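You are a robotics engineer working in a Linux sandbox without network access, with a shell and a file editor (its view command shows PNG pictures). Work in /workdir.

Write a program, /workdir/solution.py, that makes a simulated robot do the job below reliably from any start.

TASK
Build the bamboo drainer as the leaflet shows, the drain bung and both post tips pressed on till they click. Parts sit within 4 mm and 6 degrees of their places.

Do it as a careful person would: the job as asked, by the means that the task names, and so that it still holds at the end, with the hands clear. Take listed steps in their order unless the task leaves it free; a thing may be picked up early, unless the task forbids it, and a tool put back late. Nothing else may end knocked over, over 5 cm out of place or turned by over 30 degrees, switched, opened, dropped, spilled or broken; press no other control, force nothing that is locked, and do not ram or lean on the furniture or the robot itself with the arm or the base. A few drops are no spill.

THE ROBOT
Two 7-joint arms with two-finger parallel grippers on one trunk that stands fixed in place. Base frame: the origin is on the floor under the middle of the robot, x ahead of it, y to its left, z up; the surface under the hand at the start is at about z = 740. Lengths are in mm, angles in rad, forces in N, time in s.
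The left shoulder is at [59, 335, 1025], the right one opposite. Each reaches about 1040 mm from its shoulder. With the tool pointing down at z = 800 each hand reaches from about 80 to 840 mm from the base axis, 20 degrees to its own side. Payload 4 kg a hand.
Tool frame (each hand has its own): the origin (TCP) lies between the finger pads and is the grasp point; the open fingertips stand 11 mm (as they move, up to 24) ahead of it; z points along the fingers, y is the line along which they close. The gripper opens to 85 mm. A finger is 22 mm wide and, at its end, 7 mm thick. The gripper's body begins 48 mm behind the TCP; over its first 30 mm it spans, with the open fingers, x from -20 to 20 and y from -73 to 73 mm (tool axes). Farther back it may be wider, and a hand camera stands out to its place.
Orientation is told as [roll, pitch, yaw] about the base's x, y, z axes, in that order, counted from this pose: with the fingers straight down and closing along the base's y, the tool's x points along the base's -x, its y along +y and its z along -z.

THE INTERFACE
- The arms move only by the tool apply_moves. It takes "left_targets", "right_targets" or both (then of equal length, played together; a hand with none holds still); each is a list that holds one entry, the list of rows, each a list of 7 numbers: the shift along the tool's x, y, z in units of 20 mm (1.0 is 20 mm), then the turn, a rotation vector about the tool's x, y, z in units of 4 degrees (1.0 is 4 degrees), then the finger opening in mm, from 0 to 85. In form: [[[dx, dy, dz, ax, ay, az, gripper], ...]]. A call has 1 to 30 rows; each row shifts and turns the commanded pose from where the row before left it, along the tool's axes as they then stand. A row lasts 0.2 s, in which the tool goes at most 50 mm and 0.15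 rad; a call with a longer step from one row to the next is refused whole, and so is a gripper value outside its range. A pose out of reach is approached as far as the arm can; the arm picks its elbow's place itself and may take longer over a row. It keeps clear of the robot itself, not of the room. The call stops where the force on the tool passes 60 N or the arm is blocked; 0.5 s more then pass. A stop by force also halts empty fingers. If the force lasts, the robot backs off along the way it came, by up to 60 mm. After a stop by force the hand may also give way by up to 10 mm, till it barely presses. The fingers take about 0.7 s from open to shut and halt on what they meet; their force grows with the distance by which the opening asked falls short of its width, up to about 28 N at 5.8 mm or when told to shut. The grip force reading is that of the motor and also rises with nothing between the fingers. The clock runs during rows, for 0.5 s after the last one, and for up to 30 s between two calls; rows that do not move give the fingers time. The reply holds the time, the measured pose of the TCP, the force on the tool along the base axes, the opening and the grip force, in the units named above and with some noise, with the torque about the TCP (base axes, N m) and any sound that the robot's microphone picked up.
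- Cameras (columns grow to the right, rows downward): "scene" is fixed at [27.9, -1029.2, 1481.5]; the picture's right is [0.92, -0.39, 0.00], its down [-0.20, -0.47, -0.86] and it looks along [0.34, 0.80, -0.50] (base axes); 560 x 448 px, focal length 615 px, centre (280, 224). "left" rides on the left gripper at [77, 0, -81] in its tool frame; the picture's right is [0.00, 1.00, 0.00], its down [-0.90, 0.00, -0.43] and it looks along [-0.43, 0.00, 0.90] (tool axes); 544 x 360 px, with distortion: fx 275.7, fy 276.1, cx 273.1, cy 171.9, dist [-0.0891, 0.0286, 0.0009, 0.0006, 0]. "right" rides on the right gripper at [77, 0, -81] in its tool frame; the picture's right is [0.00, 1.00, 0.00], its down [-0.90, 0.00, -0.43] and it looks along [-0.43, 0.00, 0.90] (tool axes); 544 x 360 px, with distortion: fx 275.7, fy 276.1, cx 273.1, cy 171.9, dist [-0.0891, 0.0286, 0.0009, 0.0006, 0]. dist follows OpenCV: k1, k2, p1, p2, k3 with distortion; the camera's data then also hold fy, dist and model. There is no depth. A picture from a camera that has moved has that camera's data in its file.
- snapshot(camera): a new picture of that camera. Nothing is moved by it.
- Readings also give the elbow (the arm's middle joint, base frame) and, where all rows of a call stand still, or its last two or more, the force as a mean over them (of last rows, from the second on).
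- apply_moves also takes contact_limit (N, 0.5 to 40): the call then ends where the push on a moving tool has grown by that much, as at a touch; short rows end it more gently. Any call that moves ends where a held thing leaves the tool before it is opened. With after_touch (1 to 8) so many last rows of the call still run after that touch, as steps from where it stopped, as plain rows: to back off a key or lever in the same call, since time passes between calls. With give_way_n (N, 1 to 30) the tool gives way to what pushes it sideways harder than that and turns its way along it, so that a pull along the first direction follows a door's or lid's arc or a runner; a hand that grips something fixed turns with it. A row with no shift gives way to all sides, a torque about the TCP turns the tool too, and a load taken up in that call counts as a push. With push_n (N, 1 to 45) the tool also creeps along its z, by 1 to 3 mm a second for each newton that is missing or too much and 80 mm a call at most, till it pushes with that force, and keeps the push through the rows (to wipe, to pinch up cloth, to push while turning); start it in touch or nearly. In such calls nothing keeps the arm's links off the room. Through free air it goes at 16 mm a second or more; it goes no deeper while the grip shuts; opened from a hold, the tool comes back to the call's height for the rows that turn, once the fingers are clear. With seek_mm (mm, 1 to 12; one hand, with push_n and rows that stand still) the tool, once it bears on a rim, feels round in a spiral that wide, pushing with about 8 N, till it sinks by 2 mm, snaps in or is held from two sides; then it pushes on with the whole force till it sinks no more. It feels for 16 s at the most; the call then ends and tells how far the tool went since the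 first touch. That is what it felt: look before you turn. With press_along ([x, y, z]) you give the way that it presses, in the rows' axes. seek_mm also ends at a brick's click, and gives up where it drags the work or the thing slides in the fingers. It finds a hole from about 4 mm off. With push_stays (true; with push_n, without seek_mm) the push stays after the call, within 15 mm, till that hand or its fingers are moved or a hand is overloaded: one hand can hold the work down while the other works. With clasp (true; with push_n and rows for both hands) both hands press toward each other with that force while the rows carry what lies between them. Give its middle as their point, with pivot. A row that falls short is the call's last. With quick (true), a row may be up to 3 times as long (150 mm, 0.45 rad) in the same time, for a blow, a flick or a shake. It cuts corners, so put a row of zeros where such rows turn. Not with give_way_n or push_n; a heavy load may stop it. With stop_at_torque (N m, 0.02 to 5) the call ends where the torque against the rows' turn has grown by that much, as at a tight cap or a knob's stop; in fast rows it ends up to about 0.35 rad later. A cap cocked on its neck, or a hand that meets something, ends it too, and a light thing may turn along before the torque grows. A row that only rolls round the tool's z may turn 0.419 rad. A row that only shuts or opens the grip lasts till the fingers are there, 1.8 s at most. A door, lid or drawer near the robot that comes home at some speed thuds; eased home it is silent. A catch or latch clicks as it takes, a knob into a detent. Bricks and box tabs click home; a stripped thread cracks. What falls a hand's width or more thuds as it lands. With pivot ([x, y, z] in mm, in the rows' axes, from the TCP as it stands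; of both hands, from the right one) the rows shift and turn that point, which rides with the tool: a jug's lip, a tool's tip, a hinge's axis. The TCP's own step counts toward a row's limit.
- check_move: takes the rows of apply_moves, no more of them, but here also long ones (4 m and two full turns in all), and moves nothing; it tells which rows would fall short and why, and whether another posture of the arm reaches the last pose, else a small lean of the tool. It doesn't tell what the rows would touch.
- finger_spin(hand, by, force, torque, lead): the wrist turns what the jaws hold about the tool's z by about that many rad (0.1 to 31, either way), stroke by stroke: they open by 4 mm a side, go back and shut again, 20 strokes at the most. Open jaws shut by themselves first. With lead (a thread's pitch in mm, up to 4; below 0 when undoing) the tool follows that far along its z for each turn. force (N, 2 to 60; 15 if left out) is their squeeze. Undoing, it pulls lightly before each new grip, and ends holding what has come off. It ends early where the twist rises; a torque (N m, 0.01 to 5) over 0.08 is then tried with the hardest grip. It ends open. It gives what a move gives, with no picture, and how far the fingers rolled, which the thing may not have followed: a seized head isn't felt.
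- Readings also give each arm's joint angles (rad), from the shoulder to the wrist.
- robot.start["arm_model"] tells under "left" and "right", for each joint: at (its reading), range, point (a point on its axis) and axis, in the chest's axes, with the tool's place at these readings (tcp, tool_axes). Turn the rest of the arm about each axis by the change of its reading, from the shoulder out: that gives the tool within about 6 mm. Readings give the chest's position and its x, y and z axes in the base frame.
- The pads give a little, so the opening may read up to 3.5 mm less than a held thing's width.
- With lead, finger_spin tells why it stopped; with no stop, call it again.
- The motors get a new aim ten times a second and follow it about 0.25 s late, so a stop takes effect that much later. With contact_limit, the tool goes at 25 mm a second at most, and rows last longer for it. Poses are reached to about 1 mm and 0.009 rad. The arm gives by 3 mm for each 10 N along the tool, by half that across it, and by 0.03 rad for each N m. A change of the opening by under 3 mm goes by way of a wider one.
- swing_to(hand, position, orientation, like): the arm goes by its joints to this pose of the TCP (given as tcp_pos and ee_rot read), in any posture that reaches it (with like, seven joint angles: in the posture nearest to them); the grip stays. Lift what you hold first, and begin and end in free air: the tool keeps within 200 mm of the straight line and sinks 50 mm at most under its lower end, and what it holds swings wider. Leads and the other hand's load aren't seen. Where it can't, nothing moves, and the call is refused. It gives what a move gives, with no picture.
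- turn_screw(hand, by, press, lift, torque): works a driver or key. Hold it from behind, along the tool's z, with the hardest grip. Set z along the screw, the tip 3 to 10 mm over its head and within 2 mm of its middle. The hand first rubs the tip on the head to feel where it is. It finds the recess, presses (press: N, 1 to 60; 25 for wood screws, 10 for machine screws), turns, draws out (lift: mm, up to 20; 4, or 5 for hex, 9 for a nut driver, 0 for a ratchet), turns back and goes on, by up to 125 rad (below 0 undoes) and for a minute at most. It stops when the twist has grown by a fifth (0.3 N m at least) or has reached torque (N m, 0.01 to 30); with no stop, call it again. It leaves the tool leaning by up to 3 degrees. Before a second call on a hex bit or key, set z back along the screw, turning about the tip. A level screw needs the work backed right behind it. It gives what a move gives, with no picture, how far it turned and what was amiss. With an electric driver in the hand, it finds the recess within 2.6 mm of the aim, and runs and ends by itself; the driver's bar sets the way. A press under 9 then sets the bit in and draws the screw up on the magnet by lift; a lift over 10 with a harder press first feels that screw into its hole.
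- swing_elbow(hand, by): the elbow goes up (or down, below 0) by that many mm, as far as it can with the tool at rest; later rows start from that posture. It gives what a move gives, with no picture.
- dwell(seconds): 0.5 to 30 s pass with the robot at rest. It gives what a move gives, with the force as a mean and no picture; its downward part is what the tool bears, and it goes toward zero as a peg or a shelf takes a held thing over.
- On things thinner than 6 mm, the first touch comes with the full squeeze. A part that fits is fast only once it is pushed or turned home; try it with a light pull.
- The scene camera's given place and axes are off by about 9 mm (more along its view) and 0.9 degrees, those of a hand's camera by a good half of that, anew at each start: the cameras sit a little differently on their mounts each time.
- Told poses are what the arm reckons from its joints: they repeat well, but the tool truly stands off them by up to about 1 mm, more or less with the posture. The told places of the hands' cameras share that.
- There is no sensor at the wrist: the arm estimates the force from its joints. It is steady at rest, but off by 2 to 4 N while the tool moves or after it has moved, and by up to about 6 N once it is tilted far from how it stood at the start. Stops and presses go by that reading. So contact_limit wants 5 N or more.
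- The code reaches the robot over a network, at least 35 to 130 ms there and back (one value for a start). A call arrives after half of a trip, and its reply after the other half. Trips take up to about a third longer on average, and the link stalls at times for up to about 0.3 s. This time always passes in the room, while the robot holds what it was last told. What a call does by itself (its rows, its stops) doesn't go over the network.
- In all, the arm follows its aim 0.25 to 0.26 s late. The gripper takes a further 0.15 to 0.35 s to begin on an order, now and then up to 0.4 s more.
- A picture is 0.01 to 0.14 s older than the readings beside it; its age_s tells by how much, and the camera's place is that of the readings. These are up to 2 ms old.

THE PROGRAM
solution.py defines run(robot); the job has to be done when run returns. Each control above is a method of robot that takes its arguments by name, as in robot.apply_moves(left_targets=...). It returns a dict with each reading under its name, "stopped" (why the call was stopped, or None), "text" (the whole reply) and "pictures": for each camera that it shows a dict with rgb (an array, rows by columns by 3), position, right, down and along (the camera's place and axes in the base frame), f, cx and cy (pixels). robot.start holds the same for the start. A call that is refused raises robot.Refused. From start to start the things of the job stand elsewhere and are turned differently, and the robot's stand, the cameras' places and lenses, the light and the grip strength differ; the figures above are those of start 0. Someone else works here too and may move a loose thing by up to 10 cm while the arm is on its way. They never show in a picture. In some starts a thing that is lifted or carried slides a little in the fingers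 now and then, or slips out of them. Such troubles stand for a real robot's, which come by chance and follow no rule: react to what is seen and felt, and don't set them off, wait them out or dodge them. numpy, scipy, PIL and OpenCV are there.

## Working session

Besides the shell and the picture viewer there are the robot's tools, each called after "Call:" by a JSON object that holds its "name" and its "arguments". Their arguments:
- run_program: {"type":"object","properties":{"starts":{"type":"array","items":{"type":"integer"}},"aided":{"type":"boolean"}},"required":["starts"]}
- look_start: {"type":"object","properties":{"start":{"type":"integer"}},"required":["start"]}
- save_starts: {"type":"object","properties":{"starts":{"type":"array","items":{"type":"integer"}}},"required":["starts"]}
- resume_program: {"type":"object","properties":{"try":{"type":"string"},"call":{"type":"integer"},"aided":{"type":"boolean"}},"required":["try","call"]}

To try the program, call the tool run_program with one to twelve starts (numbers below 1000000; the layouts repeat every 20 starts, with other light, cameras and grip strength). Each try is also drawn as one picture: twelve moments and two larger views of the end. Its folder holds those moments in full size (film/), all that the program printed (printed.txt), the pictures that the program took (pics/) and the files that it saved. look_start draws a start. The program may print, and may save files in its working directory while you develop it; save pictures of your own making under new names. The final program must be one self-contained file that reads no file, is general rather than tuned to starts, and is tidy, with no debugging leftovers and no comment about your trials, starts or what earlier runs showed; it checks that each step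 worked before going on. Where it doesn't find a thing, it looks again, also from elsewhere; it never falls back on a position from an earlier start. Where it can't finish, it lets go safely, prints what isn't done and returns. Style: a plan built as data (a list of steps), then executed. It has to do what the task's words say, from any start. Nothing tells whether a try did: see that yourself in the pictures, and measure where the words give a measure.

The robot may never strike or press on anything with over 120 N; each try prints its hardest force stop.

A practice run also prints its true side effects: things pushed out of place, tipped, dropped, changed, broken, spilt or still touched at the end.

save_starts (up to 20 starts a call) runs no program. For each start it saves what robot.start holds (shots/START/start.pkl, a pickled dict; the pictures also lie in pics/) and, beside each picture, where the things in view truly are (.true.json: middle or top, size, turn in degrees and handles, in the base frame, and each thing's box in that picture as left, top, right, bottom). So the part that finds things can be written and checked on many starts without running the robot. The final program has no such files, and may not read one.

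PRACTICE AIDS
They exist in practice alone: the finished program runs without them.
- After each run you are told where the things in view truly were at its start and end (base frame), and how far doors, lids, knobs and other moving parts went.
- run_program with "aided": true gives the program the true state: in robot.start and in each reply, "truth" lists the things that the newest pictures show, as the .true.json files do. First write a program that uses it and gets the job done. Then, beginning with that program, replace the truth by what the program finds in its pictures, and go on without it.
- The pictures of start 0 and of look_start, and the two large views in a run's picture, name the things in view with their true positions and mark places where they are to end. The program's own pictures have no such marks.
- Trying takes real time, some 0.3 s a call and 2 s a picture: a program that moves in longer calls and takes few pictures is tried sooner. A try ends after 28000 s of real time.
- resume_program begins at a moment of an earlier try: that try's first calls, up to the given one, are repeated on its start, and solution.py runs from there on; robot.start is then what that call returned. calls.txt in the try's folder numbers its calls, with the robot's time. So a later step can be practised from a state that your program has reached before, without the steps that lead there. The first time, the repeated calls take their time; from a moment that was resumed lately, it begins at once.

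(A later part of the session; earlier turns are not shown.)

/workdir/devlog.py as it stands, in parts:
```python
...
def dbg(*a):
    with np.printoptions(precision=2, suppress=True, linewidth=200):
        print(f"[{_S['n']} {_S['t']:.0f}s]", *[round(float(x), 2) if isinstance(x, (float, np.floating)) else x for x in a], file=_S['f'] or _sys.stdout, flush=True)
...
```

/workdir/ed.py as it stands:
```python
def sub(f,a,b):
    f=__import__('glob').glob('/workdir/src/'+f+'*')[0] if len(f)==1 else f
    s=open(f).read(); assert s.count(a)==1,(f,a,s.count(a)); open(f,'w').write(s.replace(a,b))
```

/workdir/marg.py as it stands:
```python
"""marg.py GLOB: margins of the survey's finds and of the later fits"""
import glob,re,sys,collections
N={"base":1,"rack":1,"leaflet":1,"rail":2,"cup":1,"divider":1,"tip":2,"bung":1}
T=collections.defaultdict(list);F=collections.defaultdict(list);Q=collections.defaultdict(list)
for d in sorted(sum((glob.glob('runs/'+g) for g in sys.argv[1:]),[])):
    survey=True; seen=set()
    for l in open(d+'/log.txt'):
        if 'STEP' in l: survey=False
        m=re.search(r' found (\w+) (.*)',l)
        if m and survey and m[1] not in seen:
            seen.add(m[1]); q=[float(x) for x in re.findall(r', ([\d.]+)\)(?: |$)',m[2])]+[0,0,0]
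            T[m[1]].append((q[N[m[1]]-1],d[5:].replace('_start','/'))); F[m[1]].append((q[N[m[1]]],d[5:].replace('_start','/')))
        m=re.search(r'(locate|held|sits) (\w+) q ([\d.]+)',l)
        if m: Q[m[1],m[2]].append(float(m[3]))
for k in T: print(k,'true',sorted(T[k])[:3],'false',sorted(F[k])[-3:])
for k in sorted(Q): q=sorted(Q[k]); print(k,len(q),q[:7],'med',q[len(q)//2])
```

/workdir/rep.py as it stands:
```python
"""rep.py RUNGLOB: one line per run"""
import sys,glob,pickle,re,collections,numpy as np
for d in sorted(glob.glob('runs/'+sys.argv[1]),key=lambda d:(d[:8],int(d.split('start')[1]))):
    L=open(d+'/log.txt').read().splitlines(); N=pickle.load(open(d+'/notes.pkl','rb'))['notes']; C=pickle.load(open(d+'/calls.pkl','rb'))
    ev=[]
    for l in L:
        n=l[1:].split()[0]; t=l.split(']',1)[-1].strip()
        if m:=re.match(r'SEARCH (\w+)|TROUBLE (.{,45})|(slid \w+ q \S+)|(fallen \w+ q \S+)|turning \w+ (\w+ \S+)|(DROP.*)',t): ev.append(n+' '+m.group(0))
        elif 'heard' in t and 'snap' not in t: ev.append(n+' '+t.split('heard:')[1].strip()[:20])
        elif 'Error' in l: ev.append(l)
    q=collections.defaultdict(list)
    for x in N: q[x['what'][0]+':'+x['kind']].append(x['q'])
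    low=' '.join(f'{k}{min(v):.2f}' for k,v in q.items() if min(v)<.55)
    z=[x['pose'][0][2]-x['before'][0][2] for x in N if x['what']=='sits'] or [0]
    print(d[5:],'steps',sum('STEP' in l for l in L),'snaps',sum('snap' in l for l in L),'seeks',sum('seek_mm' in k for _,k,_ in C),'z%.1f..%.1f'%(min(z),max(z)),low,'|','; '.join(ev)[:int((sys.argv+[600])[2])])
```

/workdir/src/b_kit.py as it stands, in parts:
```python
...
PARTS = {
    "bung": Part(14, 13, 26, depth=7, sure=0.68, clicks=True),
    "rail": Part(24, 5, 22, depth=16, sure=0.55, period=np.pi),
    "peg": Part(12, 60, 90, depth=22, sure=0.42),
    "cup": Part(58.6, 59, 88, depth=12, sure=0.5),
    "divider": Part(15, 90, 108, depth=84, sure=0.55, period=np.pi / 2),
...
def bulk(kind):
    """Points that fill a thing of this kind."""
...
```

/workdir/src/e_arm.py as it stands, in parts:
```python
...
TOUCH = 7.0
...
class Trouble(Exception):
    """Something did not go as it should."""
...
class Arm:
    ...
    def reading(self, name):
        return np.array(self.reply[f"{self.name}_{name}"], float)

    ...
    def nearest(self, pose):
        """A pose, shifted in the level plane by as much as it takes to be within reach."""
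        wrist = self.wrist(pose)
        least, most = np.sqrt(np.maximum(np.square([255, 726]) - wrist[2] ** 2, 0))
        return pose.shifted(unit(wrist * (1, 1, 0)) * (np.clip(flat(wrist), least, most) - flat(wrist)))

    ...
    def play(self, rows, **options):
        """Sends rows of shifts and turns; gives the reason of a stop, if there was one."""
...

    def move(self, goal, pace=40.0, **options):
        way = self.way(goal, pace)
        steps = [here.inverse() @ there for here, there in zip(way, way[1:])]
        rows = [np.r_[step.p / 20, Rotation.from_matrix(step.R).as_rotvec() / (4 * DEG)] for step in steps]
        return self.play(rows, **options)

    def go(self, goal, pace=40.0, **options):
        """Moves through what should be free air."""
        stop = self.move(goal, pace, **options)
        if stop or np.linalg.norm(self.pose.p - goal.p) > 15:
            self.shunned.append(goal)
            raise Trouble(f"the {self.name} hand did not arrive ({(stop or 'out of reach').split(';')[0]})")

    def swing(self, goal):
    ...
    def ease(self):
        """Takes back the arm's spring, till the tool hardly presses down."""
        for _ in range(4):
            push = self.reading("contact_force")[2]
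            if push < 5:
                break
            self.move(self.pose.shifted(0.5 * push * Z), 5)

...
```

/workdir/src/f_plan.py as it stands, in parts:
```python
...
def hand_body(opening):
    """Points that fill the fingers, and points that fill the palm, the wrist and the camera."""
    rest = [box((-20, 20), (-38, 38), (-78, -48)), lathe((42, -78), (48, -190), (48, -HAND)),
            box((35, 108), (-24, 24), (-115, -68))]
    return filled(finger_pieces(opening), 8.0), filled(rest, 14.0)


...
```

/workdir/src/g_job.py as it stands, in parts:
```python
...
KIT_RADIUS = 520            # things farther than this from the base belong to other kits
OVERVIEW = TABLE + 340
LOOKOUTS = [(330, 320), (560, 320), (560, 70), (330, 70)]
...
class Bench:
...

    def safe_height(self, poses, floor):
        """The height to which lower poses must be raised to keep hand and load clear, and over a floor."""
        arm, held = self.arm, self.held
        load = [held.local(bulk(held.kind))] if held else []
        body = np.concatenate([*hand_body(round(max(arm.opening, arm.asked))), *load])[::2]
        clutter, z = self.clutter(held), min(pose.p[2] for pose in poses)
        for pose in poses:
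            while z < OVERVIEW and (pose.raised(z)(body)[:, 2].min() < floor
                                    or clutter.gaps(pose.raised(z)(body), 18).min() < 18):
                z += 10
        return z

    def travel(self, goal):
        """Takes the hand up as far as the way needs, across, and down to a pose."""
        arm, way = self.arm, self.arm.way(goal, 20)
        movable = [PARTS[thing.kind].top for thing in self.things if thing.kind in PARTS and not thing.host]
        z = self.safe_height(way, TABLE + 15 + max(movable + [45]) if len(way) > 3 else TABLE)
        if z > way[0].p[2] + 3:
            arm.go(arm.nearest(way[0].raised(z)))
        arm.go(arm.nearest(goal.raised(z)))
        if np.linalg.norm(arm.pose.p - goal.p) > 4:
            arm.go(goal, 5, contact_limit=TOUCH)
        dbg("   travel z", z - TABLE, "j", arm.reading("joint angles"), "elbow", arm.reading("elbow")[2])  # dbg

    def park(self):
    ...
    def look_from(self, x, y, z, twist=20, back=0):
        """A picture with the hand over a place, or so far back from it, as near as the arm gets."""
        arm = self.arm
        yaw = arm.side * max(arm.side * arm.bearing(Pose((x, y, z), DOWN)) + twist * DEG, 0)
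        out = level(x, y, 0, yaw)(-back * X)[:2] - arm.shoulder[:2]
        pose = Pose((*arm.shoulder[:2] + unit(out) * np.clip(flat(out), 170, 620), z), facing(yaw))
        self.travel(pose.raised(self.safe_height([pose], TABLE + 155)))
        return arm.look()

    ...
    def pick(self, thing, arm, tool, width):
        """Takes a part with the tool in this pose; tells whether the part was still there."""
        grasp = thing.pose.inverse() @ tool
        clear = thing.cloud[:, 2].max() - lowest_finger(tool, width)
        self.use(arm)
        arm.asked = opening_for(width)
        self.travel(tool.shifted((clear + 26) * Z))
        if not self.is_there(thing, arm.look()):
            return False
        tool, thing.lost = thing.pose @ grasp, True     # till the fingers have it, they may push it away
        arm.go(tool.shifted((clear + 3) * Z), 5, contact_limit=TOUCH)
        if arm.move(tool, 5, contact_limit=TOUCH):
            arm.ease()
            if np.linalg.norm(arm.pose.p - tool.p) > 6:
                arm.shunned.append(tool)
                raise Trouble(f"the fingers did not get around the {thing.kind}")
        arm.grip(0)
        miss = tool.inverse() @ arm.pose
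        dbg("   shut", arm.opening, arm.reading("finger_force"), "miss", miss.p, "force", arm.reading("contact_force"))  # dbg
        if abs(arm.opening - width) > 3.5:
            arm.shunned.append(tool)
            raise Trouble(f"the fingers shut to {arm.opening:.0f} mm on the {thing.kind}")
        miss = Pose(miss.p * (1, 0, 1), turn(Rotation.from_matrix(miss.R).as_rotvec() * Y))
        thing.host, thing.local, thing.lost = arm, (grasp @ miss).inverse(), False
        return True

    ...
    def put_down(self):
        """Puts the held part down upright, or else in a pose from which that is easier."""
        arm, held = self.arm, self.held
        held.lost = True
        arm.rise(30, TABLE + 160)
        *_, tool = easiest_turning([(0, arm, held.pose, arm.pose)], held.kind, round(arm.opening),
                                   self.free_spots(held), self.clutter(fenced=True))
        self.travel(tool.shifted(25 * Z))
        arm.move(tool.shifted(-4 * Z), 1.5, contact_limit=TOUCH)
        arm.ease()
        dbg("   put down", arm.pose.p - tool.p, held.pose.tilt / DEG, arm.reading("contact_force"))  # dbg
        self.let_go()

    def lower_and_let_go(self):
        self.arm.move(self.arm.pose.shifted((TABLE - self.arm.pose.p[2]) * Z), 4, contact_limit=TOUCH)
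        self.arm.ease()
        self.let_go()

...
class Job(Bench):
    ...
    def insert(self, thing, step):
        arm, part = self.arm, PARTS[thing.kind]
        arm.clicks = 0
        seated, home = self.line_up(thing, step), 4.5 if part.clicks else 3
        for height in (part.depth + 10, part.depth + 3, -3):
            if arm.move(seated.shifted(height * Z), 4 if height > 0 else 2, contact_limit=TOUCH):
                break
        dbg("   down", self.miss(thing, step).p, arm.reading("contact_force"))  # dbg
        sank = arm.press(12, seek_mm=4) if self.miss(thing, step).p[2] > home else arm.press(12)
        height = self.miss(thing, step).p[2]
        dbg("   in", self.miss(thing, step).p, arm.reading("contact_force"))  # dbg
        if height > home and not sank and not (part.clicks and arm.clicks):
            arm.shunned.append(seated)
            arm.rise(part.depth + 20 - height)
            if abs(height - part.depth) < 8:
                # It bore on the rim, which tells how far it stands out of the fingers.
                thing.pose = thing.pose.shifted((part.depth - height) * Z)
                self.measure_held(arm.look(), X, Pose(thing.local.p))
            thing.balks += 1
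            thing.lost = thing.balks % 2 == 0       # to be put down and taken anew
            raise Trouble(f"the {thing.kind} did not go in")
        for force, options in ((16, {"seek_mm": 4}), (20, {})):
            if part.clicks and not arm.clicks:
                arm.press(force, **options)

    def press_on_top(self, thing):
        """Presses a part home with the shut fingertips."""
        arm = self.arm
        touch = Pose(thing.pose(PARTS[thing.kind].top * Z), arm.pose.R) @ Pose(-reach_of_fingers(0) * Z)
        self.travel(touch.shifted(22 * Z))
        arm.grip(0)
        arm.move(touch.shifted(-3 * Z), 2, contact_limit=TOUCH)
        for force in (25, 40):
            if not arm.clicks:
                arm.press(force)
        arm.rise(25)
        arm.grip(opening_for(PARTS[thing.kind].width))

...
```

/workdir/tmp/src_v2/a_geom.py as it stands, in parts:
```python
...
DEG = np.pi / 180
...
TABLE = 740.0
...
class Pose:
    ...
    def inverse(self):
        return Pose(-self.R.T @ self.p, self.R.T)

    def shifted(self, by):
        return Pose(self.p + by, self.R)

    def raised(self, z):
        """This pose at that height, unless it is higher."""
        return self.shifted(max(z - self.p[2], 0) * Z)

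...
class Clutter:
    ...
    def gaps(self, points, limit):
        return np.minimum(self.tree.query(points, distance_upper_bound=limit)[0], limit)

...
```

View /workdir/tmp/a.png

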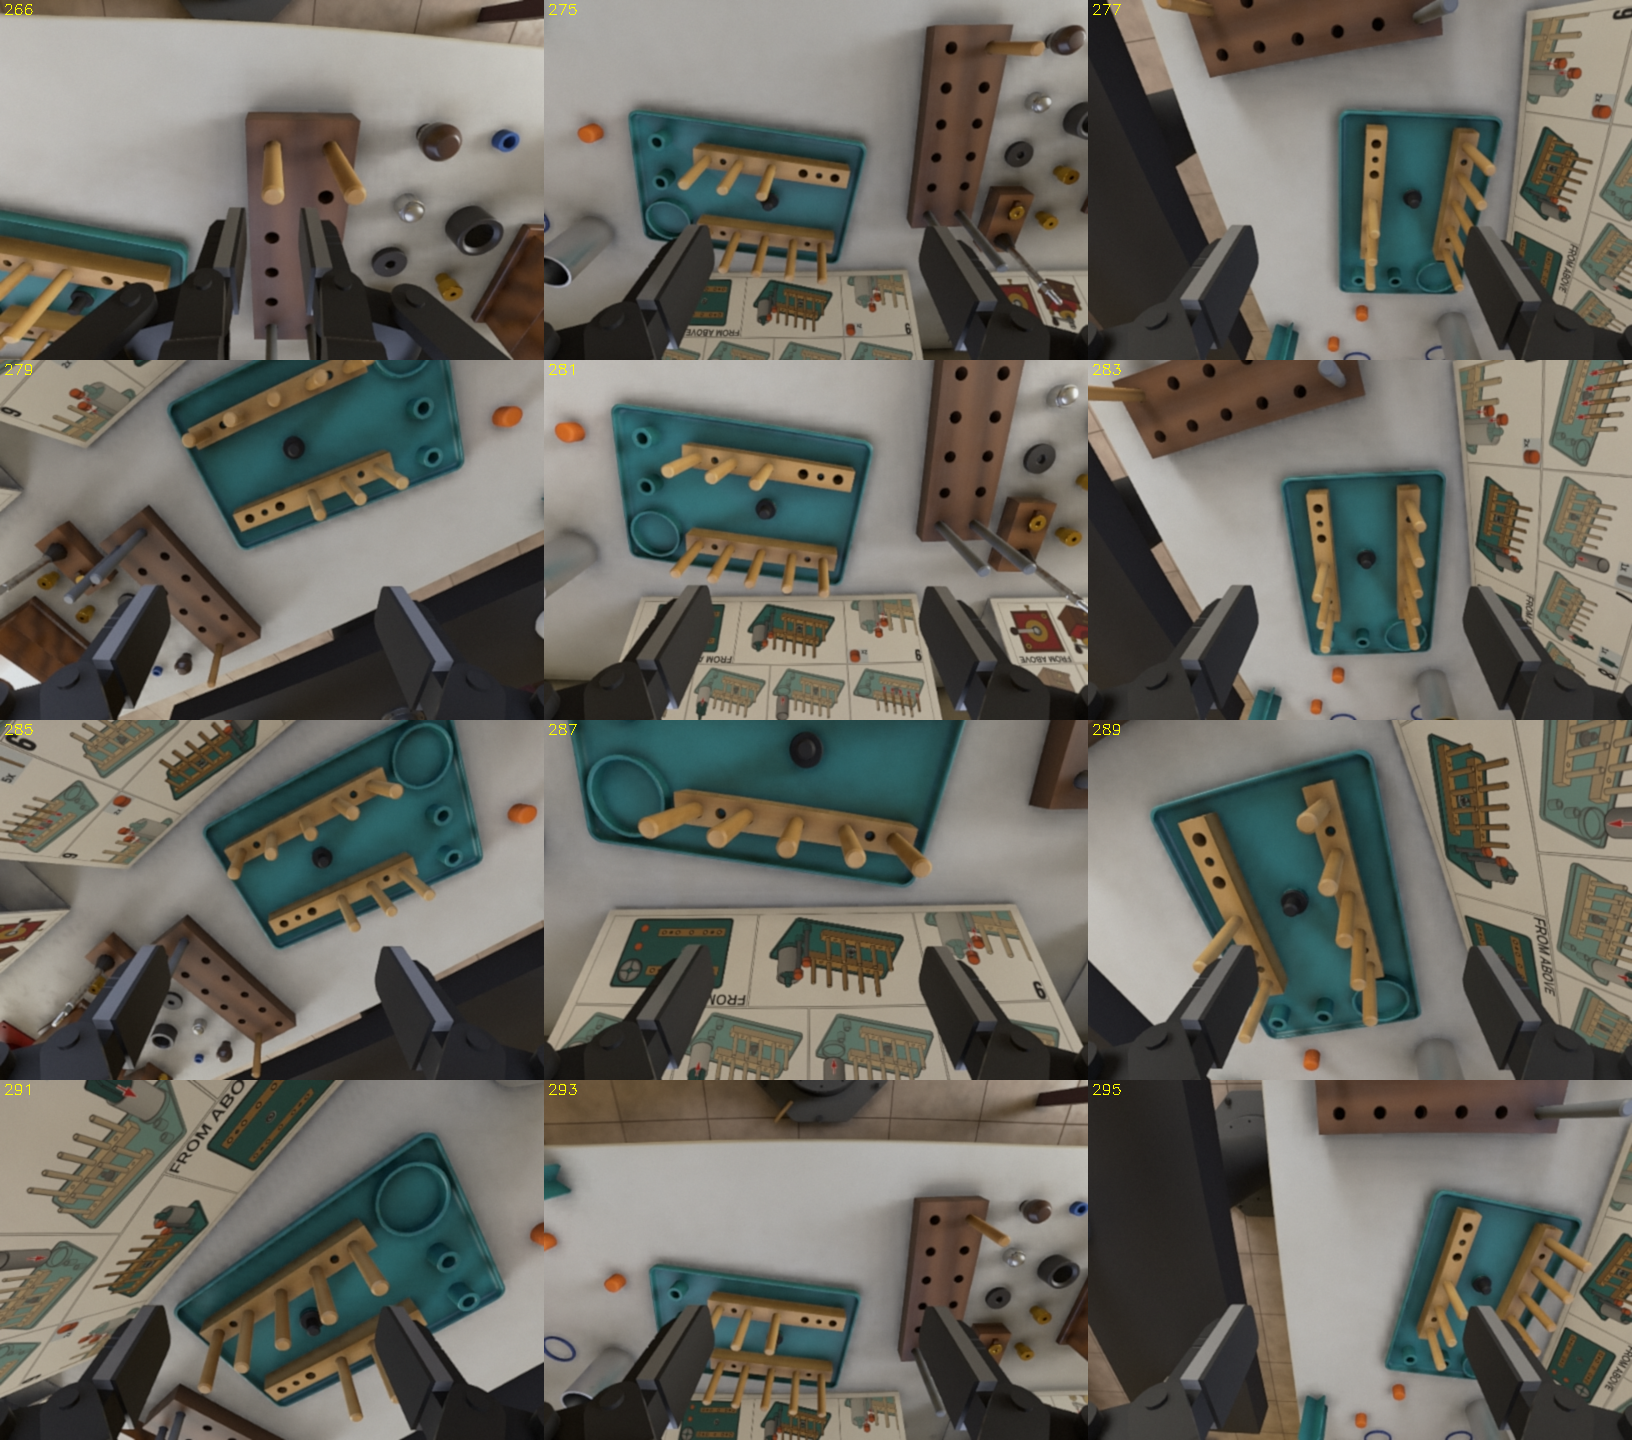

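```bash
cd /workdir; cp -r src tmp/src_v3; cat slips.py; python slips.py '0[12]*' | cut -c1-170; cat drop.py; cat devlog.py; cat build.py
```

```text
import pickle,glob,sys,re,numpy as np
for d in sorted(sum((glob.glob('runs/'+g) for g in sys.argv[1:]),[])):
    C=pickle.load(open(d+'/calls.pkl','rb'))
    for i,(n,k,r) in enumerate(C):
        if 'left the tool' in (r.get('stopped') or ''):
            h='left' if 'left_targets' in k else 'right'
            j=max(j for j in range(i) if C[j][2].get(h+'_opening') and (h+'_targets' in C[j][1]) and C[j][1][h+'_targets'][0][-1][6]>0)+1
            p=lambda j:np.array(C[j][2][h+'_tcp_pos'])
            rows=np.array(k[h+'_targets'][0])
            print(d[5:],i,h,'w',C[j][2][h+'_opening'],'calls since grip',i-j,'t',round(r['t']-C[j][2]['t'],1),'moved',(p(i)-p(j)).round(),re.search(r'row \d+',r['stopped'])[0],'of',len(rows),(rows[:,:3].sum(0)*20).round())
012_start4 53 right w 13.7 calls since grip 4 t 5.7 moved [ 73. 258. 130.] row 1 of 20 [ 0. -0. 95.]
015_start10 51 right w 13.5 calls since grip 3 t 6.0 moved [232. 194. 130.] row 13 of 13 [121. 238. -14.]
015_start13 90 left w 24.1 calls since grip 4 t 8.6 moved [261.  84.  58.] row 17 of 17 [-1.  2. 83.]
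015_start13 374 right w 14.9 calls since grip 5 t 5.6 moved [ 86. 194. 122.] row 1 of 6 [ -0.  -0. -50.]
015_start13 438 right w 14.9 calls since grip 44 t 138.6 moved [-200.   20.  224.] row 13 of 29 [  19. -166.   -1.]
015_start13 485 left w 14.9 calls since grip 7 t 14.2 moved [226. -84.  38.] row 30 of 30 [-0.  0. 59.]
015_start8 92 left w 23.9 calls since grip 2 t 2.2 moved [ 0. -0. 32.] row 1 of 3 [   0.    0. -100.]
016_start10 131 right w 24.1 calls since grip 2 t 2.4 moved [-1.  1. 36.] row 2 of 3 [  -0.    0. -100.]
016_start10 639 right w 58.1 calls since grip 170 t 445.8 moved [  16. -130.   96.] row 8 of 8 [-301.   66.   -1.]
017_start8 233 left w 23.9 calls since grip 3 t 3.6 moved [ 21.  -0. 129.] row 2 of 5 [  12. -189.    1.]
021_start0 298 right w 0.0 calls since grip 2 t 2.0 moved [-0.  1.  5.] row 3 of 6 [  0.   0. -50.]
021_start19 554 right w 0.0 calls since grip 1 t 1.1 moved [0. 0. 6.] row 3 of 4 [  0.   0. -31.]
022_start21 70 right w 24.0 calls since grip 3 t 3.4 moved [  2.   1. 131.] row 2 of 6 [ 76. 218.   0.]
022_start21 347 right w 14.8 calls since grip 2 t 2.3 moved [ 1.  1. 44.] row 2 of 3 [  0.   0. -90.]
022_start30 272 right w 12.0 calls since grip 3 t 5.2 moved [ 135. -144.  121.] row 9 of 9 [-194.  -63.   -2.]

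# ---- practice only: let parts fall on purpose
class _Enough(Exception): pass
_D = {'at': None, 't0': _time.time(), 'end': 1e9, 'rng': np.random.default_rng()}
_P = dict(bung=0, rail=0, peg=0, cup=1, divider=1, post=0, tip=1)
_AGAIN = 0.3
_play, _carry = Arm.play, Job.carry_out
def _play2(self, rows, **options):
    job = _S['job']
    if _time.time() - _D['t0'] > 3600: raise RuntimeError('time budget')
    if _S['n'] > _D['end']: _D['end'] = 1e9; raise _Enough()
    if _D.get('next') and not job.held: _D['at'] = _D.pop('next')
    if job.things and job.held and _D['at'] is not None and np.abs(rows).max() > 0:
        k = _D['at']; _D['at'] -= len(rows)
        if len(rows) > k:
            _D['at'] = None
            if k > 24: _play(self, rows[:k - 24], **options); rows, k = rows[k - 24:], 24
            rs = [[*map(float, r), self.asked if i < k else min(self.opening + 10, 85)] for i, r in enumerate((list(rows) + [np.zeros(6)] * 3)[:k + 4])]
            self.reply = self.robot.apply_moves(**{f"{self.name}_targets": [rs]}, **options)
            dbg('DROP', job.held.kind, job.base.pose.inverse()(job.held.pose.p).round())
            self.grip(0)
            if _D['rng'].random() < _AGAIN: _D['next'] = int(_D['rng'].integers(3, 22)); _D['end'] = _S['n'] + 260
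            raise Trouble('dropped')
    return _play(self, rows, **options)
def _carry2(self, step):
    _D['at'] = int(_D['rng'].integers(3, 22)) if _D['rng'].random() < _P[step.kind] else None
    _D.pop('next', None)
    thing = next(thing for thing in self.of_kind(step.kind) if thing not in self.built.values())
    _D['end'] = _S['n'] + 200
    try: _carry(self, step)
    except (Trouble, _Enough) as why:
        dbg('FAILED', step.name); _D['at'] = None; _D['end'] = 1e9; self.withdraw(); self.built['x' + step.name] = thing
    self.vain_searches = 0
Arm.play, Job.carry_out = _play2, _carry2
_print = print
def print(*a, **k):
    if 'file' in k or 'CRASH' in a: _print(*a, **k)


# ---- practice only: record every call and reply
import pickle as _pk, traceback as _tb, sys as _sys, base64 as _b64, re as _re, time as _time
class _Rec:
    def __init__(s, r):
        s._r = r; s.start = r.start; s.Refused = r.Refused; s.log = [('start', {}, s._slim(r.start))]
    def _slim(s, d):
        d = dict(d); d['pictures'] = {k: {a: b for a, b in v.items() if a != 'rgb'} for k, v in (d.get('pictures') or {}).items()}
        return d
    def __getattr__(s, n):
        def f(**k):
            if len(s.log) > _DEV.get('calls', 900): raise RuntimeError('call budget')
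            d = getattr(s._r, n)(**k); s.log.append((n, k, s._slim(d))); _S['n'] = len(s.log)-1+_S['n0']
            if 't' in d: _S['t'] = d['t']
            if 'truth' in d: _S['truth'] = d['truth']
            return d
        return f
_S = {'n': 0, 'n0': 0, 't': 0, 'f': None, 'notes': [], 'cps': {}}
def dbg(*a):
    with np.printoptions(precision=2, suppress=True, linewidth=200):
        print(f"[{_S['n']} {_S['t']:.0f}s]", *[round(float(x), 2) if isinstance(x, (float, np.floating)) else x for x in a], file=_S['f'] or _sys.stdout, flush=True)
def extra(reply):
    return ' | '.join(l[:200] for l in reply['text'].split('\n') if l and not _re.match(r'(left[_ ]|right[_ ]|t:|chest|stopped in row.*changed by as much)', l))[:400]
def _pp(p): return (p.p.tolist(), p.R.tolist())
def _up(t): return Pose(t[0], np.array(t[1]))
def note(what, kind, view, pose, before, quality, frame=None):
    frame = frame or Pose(before.p)
    d = frame.inverse() @ pose @ before.inverse() @ frame
    dbg('  ', what, kind, 'q', quality, 'd', d.p, Rotation.from_matrix(d.R).as_rotvec()/DEG, 'at', pose.p.round(1))
    _S['notes'].append(dict(n=_S['n'], what=what, kind=kind, pose=_pp(pose), before=_pp(before), q=quality, state=_state(_S['job'])))
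def _state(job):
    def ref(h): return None if h is None else h.name if isinstance(h, Arm) else job.things.index(h)
    return dict(arms=[(a.name, _pp(a.mount), a.offset.tolist(), a.cast.tolist(), a.asked) for a in job.arms],
                things=[(t.kind, _pp(t.local), ref(t.host)) for t in job.things], built={k: ref(t) for k, t in job.built.items()},
                lost=[bool(t.lost) for t in job.things], ground=job.ground.astype(np.int16).tobytes())
def _restore(job, st):
    job.arms.sort(key=lambda a: a.name != st['arms'][0][0])
    for a, (n, m, o, c, asked) in zip(job.arms, st['arms']): a.mount, a.offset, a.cast, a.asked = _up(m), np.array(o), np.array(c), asked
    job.things[:] = [Thing(k, _up(p)) for k, p, h in st['things']]
    for t, (k, p, h) in zip(job.things, st['things']):
        t.host = None if h is None else job.things[h] if isinstance(h, int) else next(a for a in job.arms if a.name == h)
    for t, l in zip(job.things, st.get('lost', [])): t.lost = l
    job.ground = np.frombuffer(st['ground'], np.int16).reshape(-1, 3).astype(float)
    job.built.clear(); job.built.update({k: job.things[i] for k, i in st['built'].items()})
def checkpoint(job):
    _S['cps'][_S['n']] = _state(job); dbg('checkpoint', _S['n'], 'cpu', _time.process_time())
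def dev_skip(job, s):
    skip = s.name in job.built or not _re.search(_DEV.get('only', ''), s.name) or s.host != 'base' and s.host not in job.built
    if not skip: checkpoint(job)
    return skip
_run = run
_init = Job.__init__
def _init2(self, robot):
    _init(self, robot); _S['job'] = self
Job.__init__ = _init2
def run(robot):
    rec = _Rec(robot); _S['f'] = open('log.txt', 'w')
    if 'state' in _DEV:
        st, first = _pk.loads(_b64.b64decode(_DEV['state'])); _S['n0'] = _S['n'] = _DEV['n']
        for p in first['pictures'].values(): p['rgb'] = np.zeros((9, 9, 3))
        rec.start = {**first, **robot.start, 'pictures': first['pictures']}
        rec.start.update({k: v for k, v in rec.dwell(seconds=0.5).items() if k != 'pictures'})
        Job.survey = lambda job: _restore(job, st)
    try:
        _run(rec)
    except Exception:
        _tb.print_exc(file=_S['f']); print('CRASH', _tb.format_exc()[-120:])
    finally:
        _pk.dump(rec.log, open('calls.pkl', 'wb')); _pk.dump({k: _S[k] for k in ('notes', 'cps', 'n0')}, open('notes.pkl', 'wb')); _S['f'].close()
"""build.py [final] [only=regex] [resume=RUN:CALL] [extra=file]"""
import sys, glob, pickle, base64, re
a = dict(x.split('=', 1) if '=' in x else (x, 1) for x in sys.argv[1:])
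src = ''.join(open(f).read() for f in sorted(glob.glob('/workdir/src/*.py')))
if 'final' in a:
    src = ''.join(l for l in src.splitlines(True) if not l.rstrip().endswith('# dbg'))
    src = re.sub(r'\n\n\n+( +)', r'\n\n\1', src)
else:
    dev = {k: a[k] for k in ('only',) if k in a}
    if 'calls' in a: dev['calls'] = int(a['calls'])
    if 'resume' in a:
        run, n = a['resume'].split(':'); n = int(n)
        N = pickle.load(open(f'runs/{run}/notes.pkl', 'rb'))
        st = N['cps'].get(n) or [x for x in N['notes'] if x['n'] <= n][-1]['state']
        first = pickle.load(open('shots/0/start.pkl', 'rb'))
        for p in first['pictures'].values(): del p['rgb']
        dev.update(n=n, state=base64.b64encode(pickle.dumps((st, first))).decode())
    src += f'\n_DEV = {dev!r}\n' + open('devlog.py').read() + (open(a['extra']).read() if 'extra' in a else '')
compile(src, 'solution.py', 'exec')
open('/workdir/solution.py', 'w').write(src); print(len(src.splitlines()), 'lines')
```

```bash
cd /workdir && python rep.py '022*' | cut -c1-220; python marg.py '022*' | cut -c1-200; grep -h "travel z\|STEP" runs/022_start22/log.txt | awk '{ if ($2=="STEP") printf "\n%s:", $0; else printf " %d", $4}' | cut -c1-120
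```

```text
022_start20 steps 19 snaps 3 seeks 2 z-1.8..1.6 h:rail0.52 h:peg0.44 | 176 slid peg q 0.88; 256 slid peg q 0.82
022_start21 steps 19 snaps 3 seeks 1 z-1.5..0.6 l:base0.51 h:tip0.21 | 70 TROUBLE the part slipped out of the fingers; 71 SEARCH rail; 83 fallen rail q 0.97; 347 TROUBLE the part slipped out of the fingers; 348 SEARCH di
022_start22 steps 19 snaps 3 seeks 0 z-2.0..1.0 l:base0.38 | 
022_start23 steps 19 snaps 3 seeks 1 z-1.8..1.0 l:base0.28 | 
022_start24 steps 19 snaps 3 seeks 0 z-1.4..1.0  | 
022_start25 steps 19 snaps 3 seeks 1 z-1.3..0.5 l:base0.40 h:rail0.49 s:peg0.53 | 
022_start26 steps 19 snaps 3 seeks 0 z-1.1..0.6 l:base0.20 h:peg0.50 | 49 fallen cup q 0.87
022_start27 steps 19 snaps 3 seeks 0 z-1.6..0.9 h:peg0.20 | 48 fallen bung q 1.0; 242 slid peg q 0.82
022_start28 steps 19 snaps 3 seeks 3 z-2.2..1.1 l:base0.20 s:rail0.06 h:peg0.44 s:peg0.29 | 49 fallen cup q 0.84; 307 slid peg q 0.29
022_start29 steps 19 snaps 3 seeks 0 z-1.5..1.5 l:base0.45 h:peg0.45 s:peg0.38 h:post0.55 | 
022_start30 steps 12 snaps 1 seeks 1 z-0.9..1.9 l:base0.44 h:peg0.04 f:peg0.00 | 175 slid peg q 0.92; 272 thud | stopped in ro; 272 TROUBLE the part slipped out of the fingers; 273 SEARCH peg; 274 thud; 291 fallen peg q 
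022_start33 steps 19 snaps 3 seeks 1 z-1.0..0.5 l:bung0.04 l:base0.17 h:peg0.29 | 46 SEARCH bung; 59 fallen bung q 1.0; 156 slid peg q 0.78; 197 slid peg q 0.88; 256 slid peg q 0.91; 298 slid peg q 0.88
base true [(0.75, '022/27'), (0.77, '022/21'), (0.79, '022/23')] false [(0, '022/29'), (0, '022/30'), (0, '022/33')]
rack true [(0.6, '022/27'), (0.64, '022/26'), (0.7, '022/24')] false [(0.66, '022/30'), (0.67, '022/21'), (0.71, '022/33')]
leaflet true [(0.58, '022/23'), (0.58, '022/26'), (0.58, '022/27')] false [(0.37, '022/24'), (0.42, '022/33'), (0.47, '022/30')]
rail true [(0.85, '022/21'), (0.86, '022/27'), (0.89, '022/22')] false [(0, '022/29'), (0, '022/30'), (0, '022/33')]
cup true [(0.57, '022/26'), (0.57, '022/28'), (0.64, '022/23')] false [(0.37, '022/20'), (0.38, '022/28'), (0.46, '022/26')]
divider true [(0.66, '022/20'), (0.83, '022/26'), (0.84, '022/21')] false [(0.07, '022/23'), (0.08, '022/28'), (0.08, '022/30')]
tip true [(0.81, '022/27'), (0.83, '022/26'), (0.87, '022/20')] false [(0, '022/29'), (0, '022/30'), (0, '022/33')]
bung true [(0.77, '022/27'), (0.88, '022/25'), (0.89, '022/26')] false [(0.62, '022/25'), (0.65, '022/20'), (0.66, '022/24')]
('held', 'bung') 12 [0.9, 0.9, 0.9, 0.91, 0.91, 0.91, 0.91] med 0.91
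('held', 'cup') 11 [0.79, 0.81, 0.84, 0.84, 0.85, 0.85, 0.85] med 0.85
('held', 'divider') 11 [0.77, 0.78, 0.78, 0.8, 0.81, 0.81, 0.82] med 0.81
('held', 'peg') 118 [0.04, 0.2, 0.29, 0.38, 0.44, 0.44, 0.44] med 0.75
('held', 'post') 22 [0.55, 0.57, 0.7, 0.71, 0.71, 0.73, 0.73] med 0.75
('held', 'rail') 24 [0.49, 0.52, 0.54, 0.6, 0.64, 0.65, 0.65] med 0.84
('held', 'tip') 22 [0.21, 0.8, 0.89, 0.89, 0.89, 0.89, 0.9] med 0.95
('locate', 'base') 84 [0.17, 0.2, 0.2, 0.28, 0.38, 0.4, 0.44] med 0.83
('locate', 'bung') 13 [0.04, 0.98, 1.0, 1.0, 1.0, 1.0, 1.0] med 1.0
('locate', 'cup') 22 [0.82, 0.84, 0.84, 0.84, 0.85, 0.86, 0.87] med 0.9
('locate', 'divider') 14 [0.81, 0.82, 0.82, 0.82, 0.82, 0.83, 0.86] med 0.88
('locate', 'peg') 119 [0.71, 0.78, 0.78, 0.8, 0.82, 0.82, 0.82] med 0.98
('locate', 'post') 44 [0.64, 0.68, 0.78, 0.79, 0.81, 0.81, 0.81] med 0.94
('locate', 'rail') 143 [0.61, 0.63, 0.68, 0.73, 0.73, 0.75, 0.81] med 0.99
('locate', 'tip') 22 [0.97, 0.98, 1.0, 1.0, 1.0, 1.0, 1.0] med 1.0
('sits', 'bung') 12 [0.89, 0.91, 0.92, 0.92, 0.92, 0.93, 0.94] med 0.94
('sits', 'cup') 11 [0.92, 0.93, 0.94, 0.95, 0.96, 0.97, 0.97] med 0.97
('sits', 'divider') 11 [0.88, 0.93, 0.94, 0.96, 0.96, 0.98, 0.98] med 0.98
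('sits', 'peg') 132 [0.38, 0.53, 0.59, 0.6, 0.6, 0.62, 0.64] med 0.88
('sits', 'post') 22 [0.86, 0.87, 0.9, 0.91, 0.92, 0.93, 0.93] med 0.97
('sits', 'rail') 25 [0.06, 0.97, 0.99, 0.99, 1.0, 1.0, 1.0] med 1.0
('sits', 'tip') 22 [0.91, 0.93, 0.95, 0.96, 0.96, 0.98, 0.98] med 1.0
 0 0 0 0 0 0 0 0 0 0 0 0 0 0 0 0 0 0 0 0 0 0 0 0 0 0 0 0 0 0 0 0 0 0 0 0 0 0 0 0 0 0 0 0 0 0 0 0 0 0 0 0 0 0 0 0 0 0 0 0
```

```bash
cd /workdir && grep -h "travel z\|STEP" runs/022_start22/log.txt | awk '{ if ($3=="STEP") printf "\n%s:", $0; else printf " %d", $5}' | cut -c1-120; cat > q.py <<'E'
from off import *
import matplotlib
E
python q.py; cat t_plan.py; cat util.py | head -40
```

```text
 311 332 339 339 340 250 249 250 170 170 169 170 340 339 340 340 250 250 249 170 170 168
[42 62s] STEP drain bung: 136 167
[61 120s] STEP cup-side rail: 142 160
[81 154s] STEP other rail: 141 158
[101 188s] STEP peg 1 of the cup-side rail: 143 145 210
[121 228s] STEP peg 2 of the cup-side rail: 150 209
[141 258s] STEP peg 3 of the cup-side rail: 141 209
[159 287s] STEP peg 4 of the cup-side rail: 150 210
[179 317s] STEP peg 5 of the cup-side rail: 150 209
[199 347s] STEP peg 1 of the other rail: 141 208
[217 374s] STEP peg 2 of the other rail: 141 209
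[235 401s] STEP peg 3 of the other rail: 150 209
[255 431s] STEP peg 4 of the other rail: 140 209 140 190 190
[279 466s] STEP peg 5 of the other rail: 145 210
[297 497s] STEP cup: 141 132 208
[316 532s] STEP divider: 141 234
[335 563s] STEP post 1: 160 180 235
[354 595s] STEP post 2: 177 234
[372 628s] STEP tip of post 1: 174 80 88
[391 655s] STEP tip of post 2: 169 167 182
from off import *
import off,sys
off.dbg=lambda *a:None
class Rb: start=pickle.load(open('shots/0/start.pkl','rb'))
F=pickle.load(open('tmp/found.pkl','rb'))
F[0]=([(k,(up(p) if h is None else up(st['things'][h][1])@up(p)).p,(up(p) if h is None else up(st['things'][h][1])@up(p)).R) for st in [Run('009*').cps[42]] for k,p,h in st['things']],)
for s in F:
  job=Job(Rb)
  job.things=[Thing(k,Pose(p,R)) for k,p,R in F[s][0] if (s,k)!=(16,'leaflet')]
  job.built['base']=job.things[0];out=[];t0=time.time()
  for step in PLAN:
    thing=next(t for t in job.things if t.kind == step.kind and t not in job.built.values());cl=job.clutter(thing)
    arm,tool=choose_grasp(job.arms, thing.kind, thing.pose, job.seat(step), cl)[-2:]
    if arm is not job.arm: job.arms.reverse()
    g=thing.pose.inverse()@tool; t2=easiest_turn(arm,thing.kind,job.seat(step),g,cl)[1]@g
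    f,r=hand_body(opening_for(PARTS[thing.kind].width)); gap=[int(cl.gaps(t(b),40).min()) for t in (tool,t2) for b in (f,r)]
    a,b=arm.angles(tool)/DEG,arm.angles(t2)/DEG
    out.append(f"{step.kind[:3]}:{arm.name[0]}{a[2]:.0f}>{b[2]:.0f}"+(f"/L{a[1]:.0f}" if abs(a[1])>1 else '')+(f"/o{flat(g.p):.0f}" if flat(g.p)>12 else '')+(str(gap) if min(gap[::2])<9 or min(gap[1::2])<17 else '')+(f"!{max(arm.strain(tool),arm.strain(t2)):.0f}" if max(arm.strain(tool),arm.strain(t2))>3 else ''))
    thing.host=job.built[step.host];thing.local=Pose(step.seat);job.built[step.name]=thing
  print(s,int(time.time()-t0),'s',' '.join(out))
import numpy as np, json, cv2, glob
from PIL import Image
def load(path):
    d=json.load(open(path.replace('.png','.json')))
    d={k:(np.array(v) if isinstance(v,list) else v) for k,v in d.items()}
    d['rgb']=np.array(Image.open(path).convert('RGB')); return d
def proj(d,P):
    P=np.asarray(P,float)-d['position']
    z=P@d['along']; x=P@d['right']/z; y=P@d['down']/z
    if 'dist' in d:
        k1,k2,p1,p2,k3=d['dist']; r2=x*x+y*y; s=1+k1*r2+k2*r2*r2+k3*r2**3
        x,y=x*s+2*p1*x*y+p2*(r2+2*x*x), y*s+p1*(r2+2*y*y)+2*p2*x*y
    return np.stack([d['f']*x+d['cx'], d.get('fy',d['f'])*y+d['cy']],-1)
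def sheet(paths,out,cols=3,scale=1,crop=None,rot=False):
    ims=[]
    for p in paths:
        im=Image.open(p).convert('RGB') if isinstance(p,str) else Image.fromarray(p)
        if crop: im=im.crop(crop)
        if rot: im=im.rotate(180)
        if scale!=1: im=im.resize((int(im.width*scale),int(im.height*scale)),Image.BICUBIC)
        if isinstance(p,str):
            a=np.array(im); cv2.putText(a,p.split('/')[-1][:-4],(2,12),0,0.45,(255,255,0),1); im=Image.fromarray(a)
        ims.append(im)
    w=max(i.width for i in ims);h=max(i.height for i in ims)
    M=Image.new('RGB',(w*min(cols,len(ims)),h*((len(ims)+cols-1)//cols)))
    for k,im in enumerate(ims): M.paste(im,((k%cols)*w,(k//cols)*h))
    M.save(out)Traceback (most recent call last):
  File "/workdir/q.py", line 2, in <module>
    import matplotlib
ModuleNotFoundError: No module named 'matplotlib'
```

```bash
cd /workdir && cat ed.py && cat > q.py <<'E'
from ed import sub
sub('e','''    def move(self, goal, pace=40.0, **options):
        way = self.way(goal, pace)
        steps = [here.inverse() @ there for here, there in zip(way, way[1:])]
        rows = [np.r_[step.p / 20, Rotation.from_matrix(step.R).as_rotvec() / (4 * DEG)] for step in steps]
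        return self.play(rows, **options)

    def go(self, goal, pace=40.0, **options):
        """Moves through what should be free air."""
        stop = self.move(goal, pace, **options)
        if stop or np.linalg.norm(self.pose.p - goal.p) > 15:
            self.shunned.append(goal)
            raise Trouble(f"the {self.name} hand did not arrive ({(stop or 'out of reach').split(';')[0]})")
''','''    def follow(self, way, **options):
        steps = [here.inverse() @ there for here, there in zip(way, way[1:])]
        rows = [np.r_[step.p / 20, Rotation.from_matrix(step.R).as_rotvec() / (4 * DEG)] for step in steps]
        return self.play(rows, **options)

    def feel(self, goal, pace):
        """Moves toward a pose till the tool touches something; tells whether it did."""
        return bool(self.follow(self.way(goal, pace), contact_limit=TOUCH))

    def go_along(self, way, **options):
        """Moves through what should be free air."""
        stop = self.follow(way, **options)
        if stop or np.linalg.norm(self.pose.p - way[-1].p) > 15:
            self.shunned.append(way[-1])
            raise Trouble(f"the {self.name} hand did not arrive ({(stop or 'out of reach').split(';')[0]})")

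    def go(self, goal, pace=40.0, **options):
        self.go_along(self.way(goal, pace), **options)
''')
sub('e','self.move(self.pose.shifted(0.5 * push * Z), 5)','self.follow(self.way(self.pose.shifted(0.5 * push * Z), 5))')
sub('g','arm.move(tool, 5, contact_limit=TOUCH)','arm.feel(tool, 5)')
sub('g','arm.move(tool.shifted(-4 * Z), 1.5, contact_limit=TOUCH)','arm.feel(tool.shifted(-4 * Z), 1.5)')
sub('g','self.arm.move(self.arm.pose.shifted((TABLE - self.arm.pose.p[2]) * Z), 4, contact_limit=TOUCH)','self.arm.feel(self.arm.pose.shifted((TABLE - self.arm.pose.p[2]) * Z), 4)')
sub('g','arm.move(seated.shifted(height * Z), 4 if height > 0 else 2, contact_limit=TOUCH)','arm.feel(seated.shifted(height * Z), 4 if height > 0 else 2)')
sub('g','arm.move(touch.shifted(-3 * Z), 2, contact_limit=TOUCH)','arm.feel(touch.shifted(-3 * Z), 2)')
sub('g','''    def safe_height(self, poses, floor):
        """The height to which lower poses must be raised to keep hand and load clear, and over a floor."""
        arm, held = self.arm, self.held
        load = [held.local(bulk(held.kind))] if held else []
        body = np.concatenate([*hand_body(round(max(arm.opening, arm.asked))), *load])[::2]
        clutter, z = self.clutter(held), min(pose.p[2] for pose in poses)
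        for pose in poses:
            while z < OVERVIEW and (pose.raised(z)(body)[:, 2].min() < floor
                                    or clutter.gaps(pose.raised(z)(body), 18).min() < 18):
                z += 10
        return z

    def travel(self, goal):
        """Takes the hand up as far as the way needs, across, and down to a pose."""
        arm, way = self.arm, self.arm.way(goal, 20)
        movable = [PARTS[thing.kind].top for thing in self.things if thing.kind in PARTS and not thing.host]
        z = self.safe_height(way, TABLE + 15 + max(movable + [45]) if len(way) > 3 else TABLE)
        if z > way[0].p[2] + 3:
            arm.go(arm.nearest(way[0].raised(z)))
        arm.go(arm.nearest(goal.raised(z)))
        if np.linalg.norm(arm.pose.p - goal.p) > 4:
            arm.go(goal, 5, contact_limit=TOUCH)
        dbg("   travel z", z - TABLE, "j", arm.reading("joint angles"), "elbow", arm.reading("elbow")[2])  # dbg
''','''    def floor(self, pose):
        """A height over the loose parts that someone may have moved under the hand in this pose."""
        loose = [thing for thing in self.things if thing.kind in PARTS and not thing.host]
        if self.held:
            load = (pose @ self.held.local)(bulk(self.held.kind)[::7])
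            loose = [thing for thing in loose if np.hypot(*(load - thing.centre).T[:2]).min() < MOVED]
        return TABLE + 15 + max([PARTS[thing.kind].top for thing in loose] + [35])

    def safe_heights(self, poses, floors):
        """The heights to which these poses must be raised to keep hand and load clear, and over these floors."""
        arm, held = self.arm, self.held
        load = [held.local(bulk(held.kind))] if held else []
        body = np.concatenate([*hand_body(round(max(arm.opening, arm.asked))), *load])[::2]
        clutter = self.clutter(held)
        for pose, floor in zip(poses, floors):
            pose = pose.raised(pose.p[2] + floor - pose(body)[:, 2].min())
            while pose.p[2] < OVERVIEW and clutter.gaps(pose(body), 18).min() < 18:
                pose = pose.shifted(8 * Z)
            yield pose.p[2]

    def travel(self, goal):
        """Takes the hand to a pose, and no higher than the way needs, so that its load has not far to fall."""
        arm, way = self.arm, self.arm.way(goal, 20)
        needs = np.array(list(self.safe_heights(way, [self.floor(pose) if len(way) > 3 else TABLE for pose in way])))
        ramps = 35 * np.maximum(np.abs(np.r_[:len(way)] - np.c_[:len(way)]) - 1, 0)
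        way = [arm.nearest(pose.raised(z)) for pose, z in zip(way, (needs - ramps).max(1))]
        dbg("   travel z", (needs - ramps).max(1).round() - TABLE, "j", arm.reading("joint angles"))  # dbg
        if way[0].p[2] > arm.pose.p[2] + 3:
            arm.go(way[0])
        arm.go_along([arm.pose, *way[1:]])
        if np.linalg.norm(arm.pose.p - goal.p) > 4:
            arm.go(goal, 5, contact_limit=TOUCH)
''')
sub('g','pose.raised(self.safe_height([pose], TABLE + 155))','pose.raised(*self.safe_heights([pose], [TABLE + 155]))')
sub('g','''OVERVIEW = TABLE + 340''','''MOVED = 135                 # how far from its place a part that someone has moved may reach
OVERVIEW = TABLE + 340''')
E
python q.py; grep -n "\.move(" src/*.py drop.py
```

```text
def sub(f,a,b):
    f=__import__('glob').glob('/workdir/src/'+f+'*')[0] if len(f)==1 else f
    s=open(f).read(); assert s.count(a)==1,(f,a,s.count(a)); open(f,'w').write(s.replace(a,b))
```

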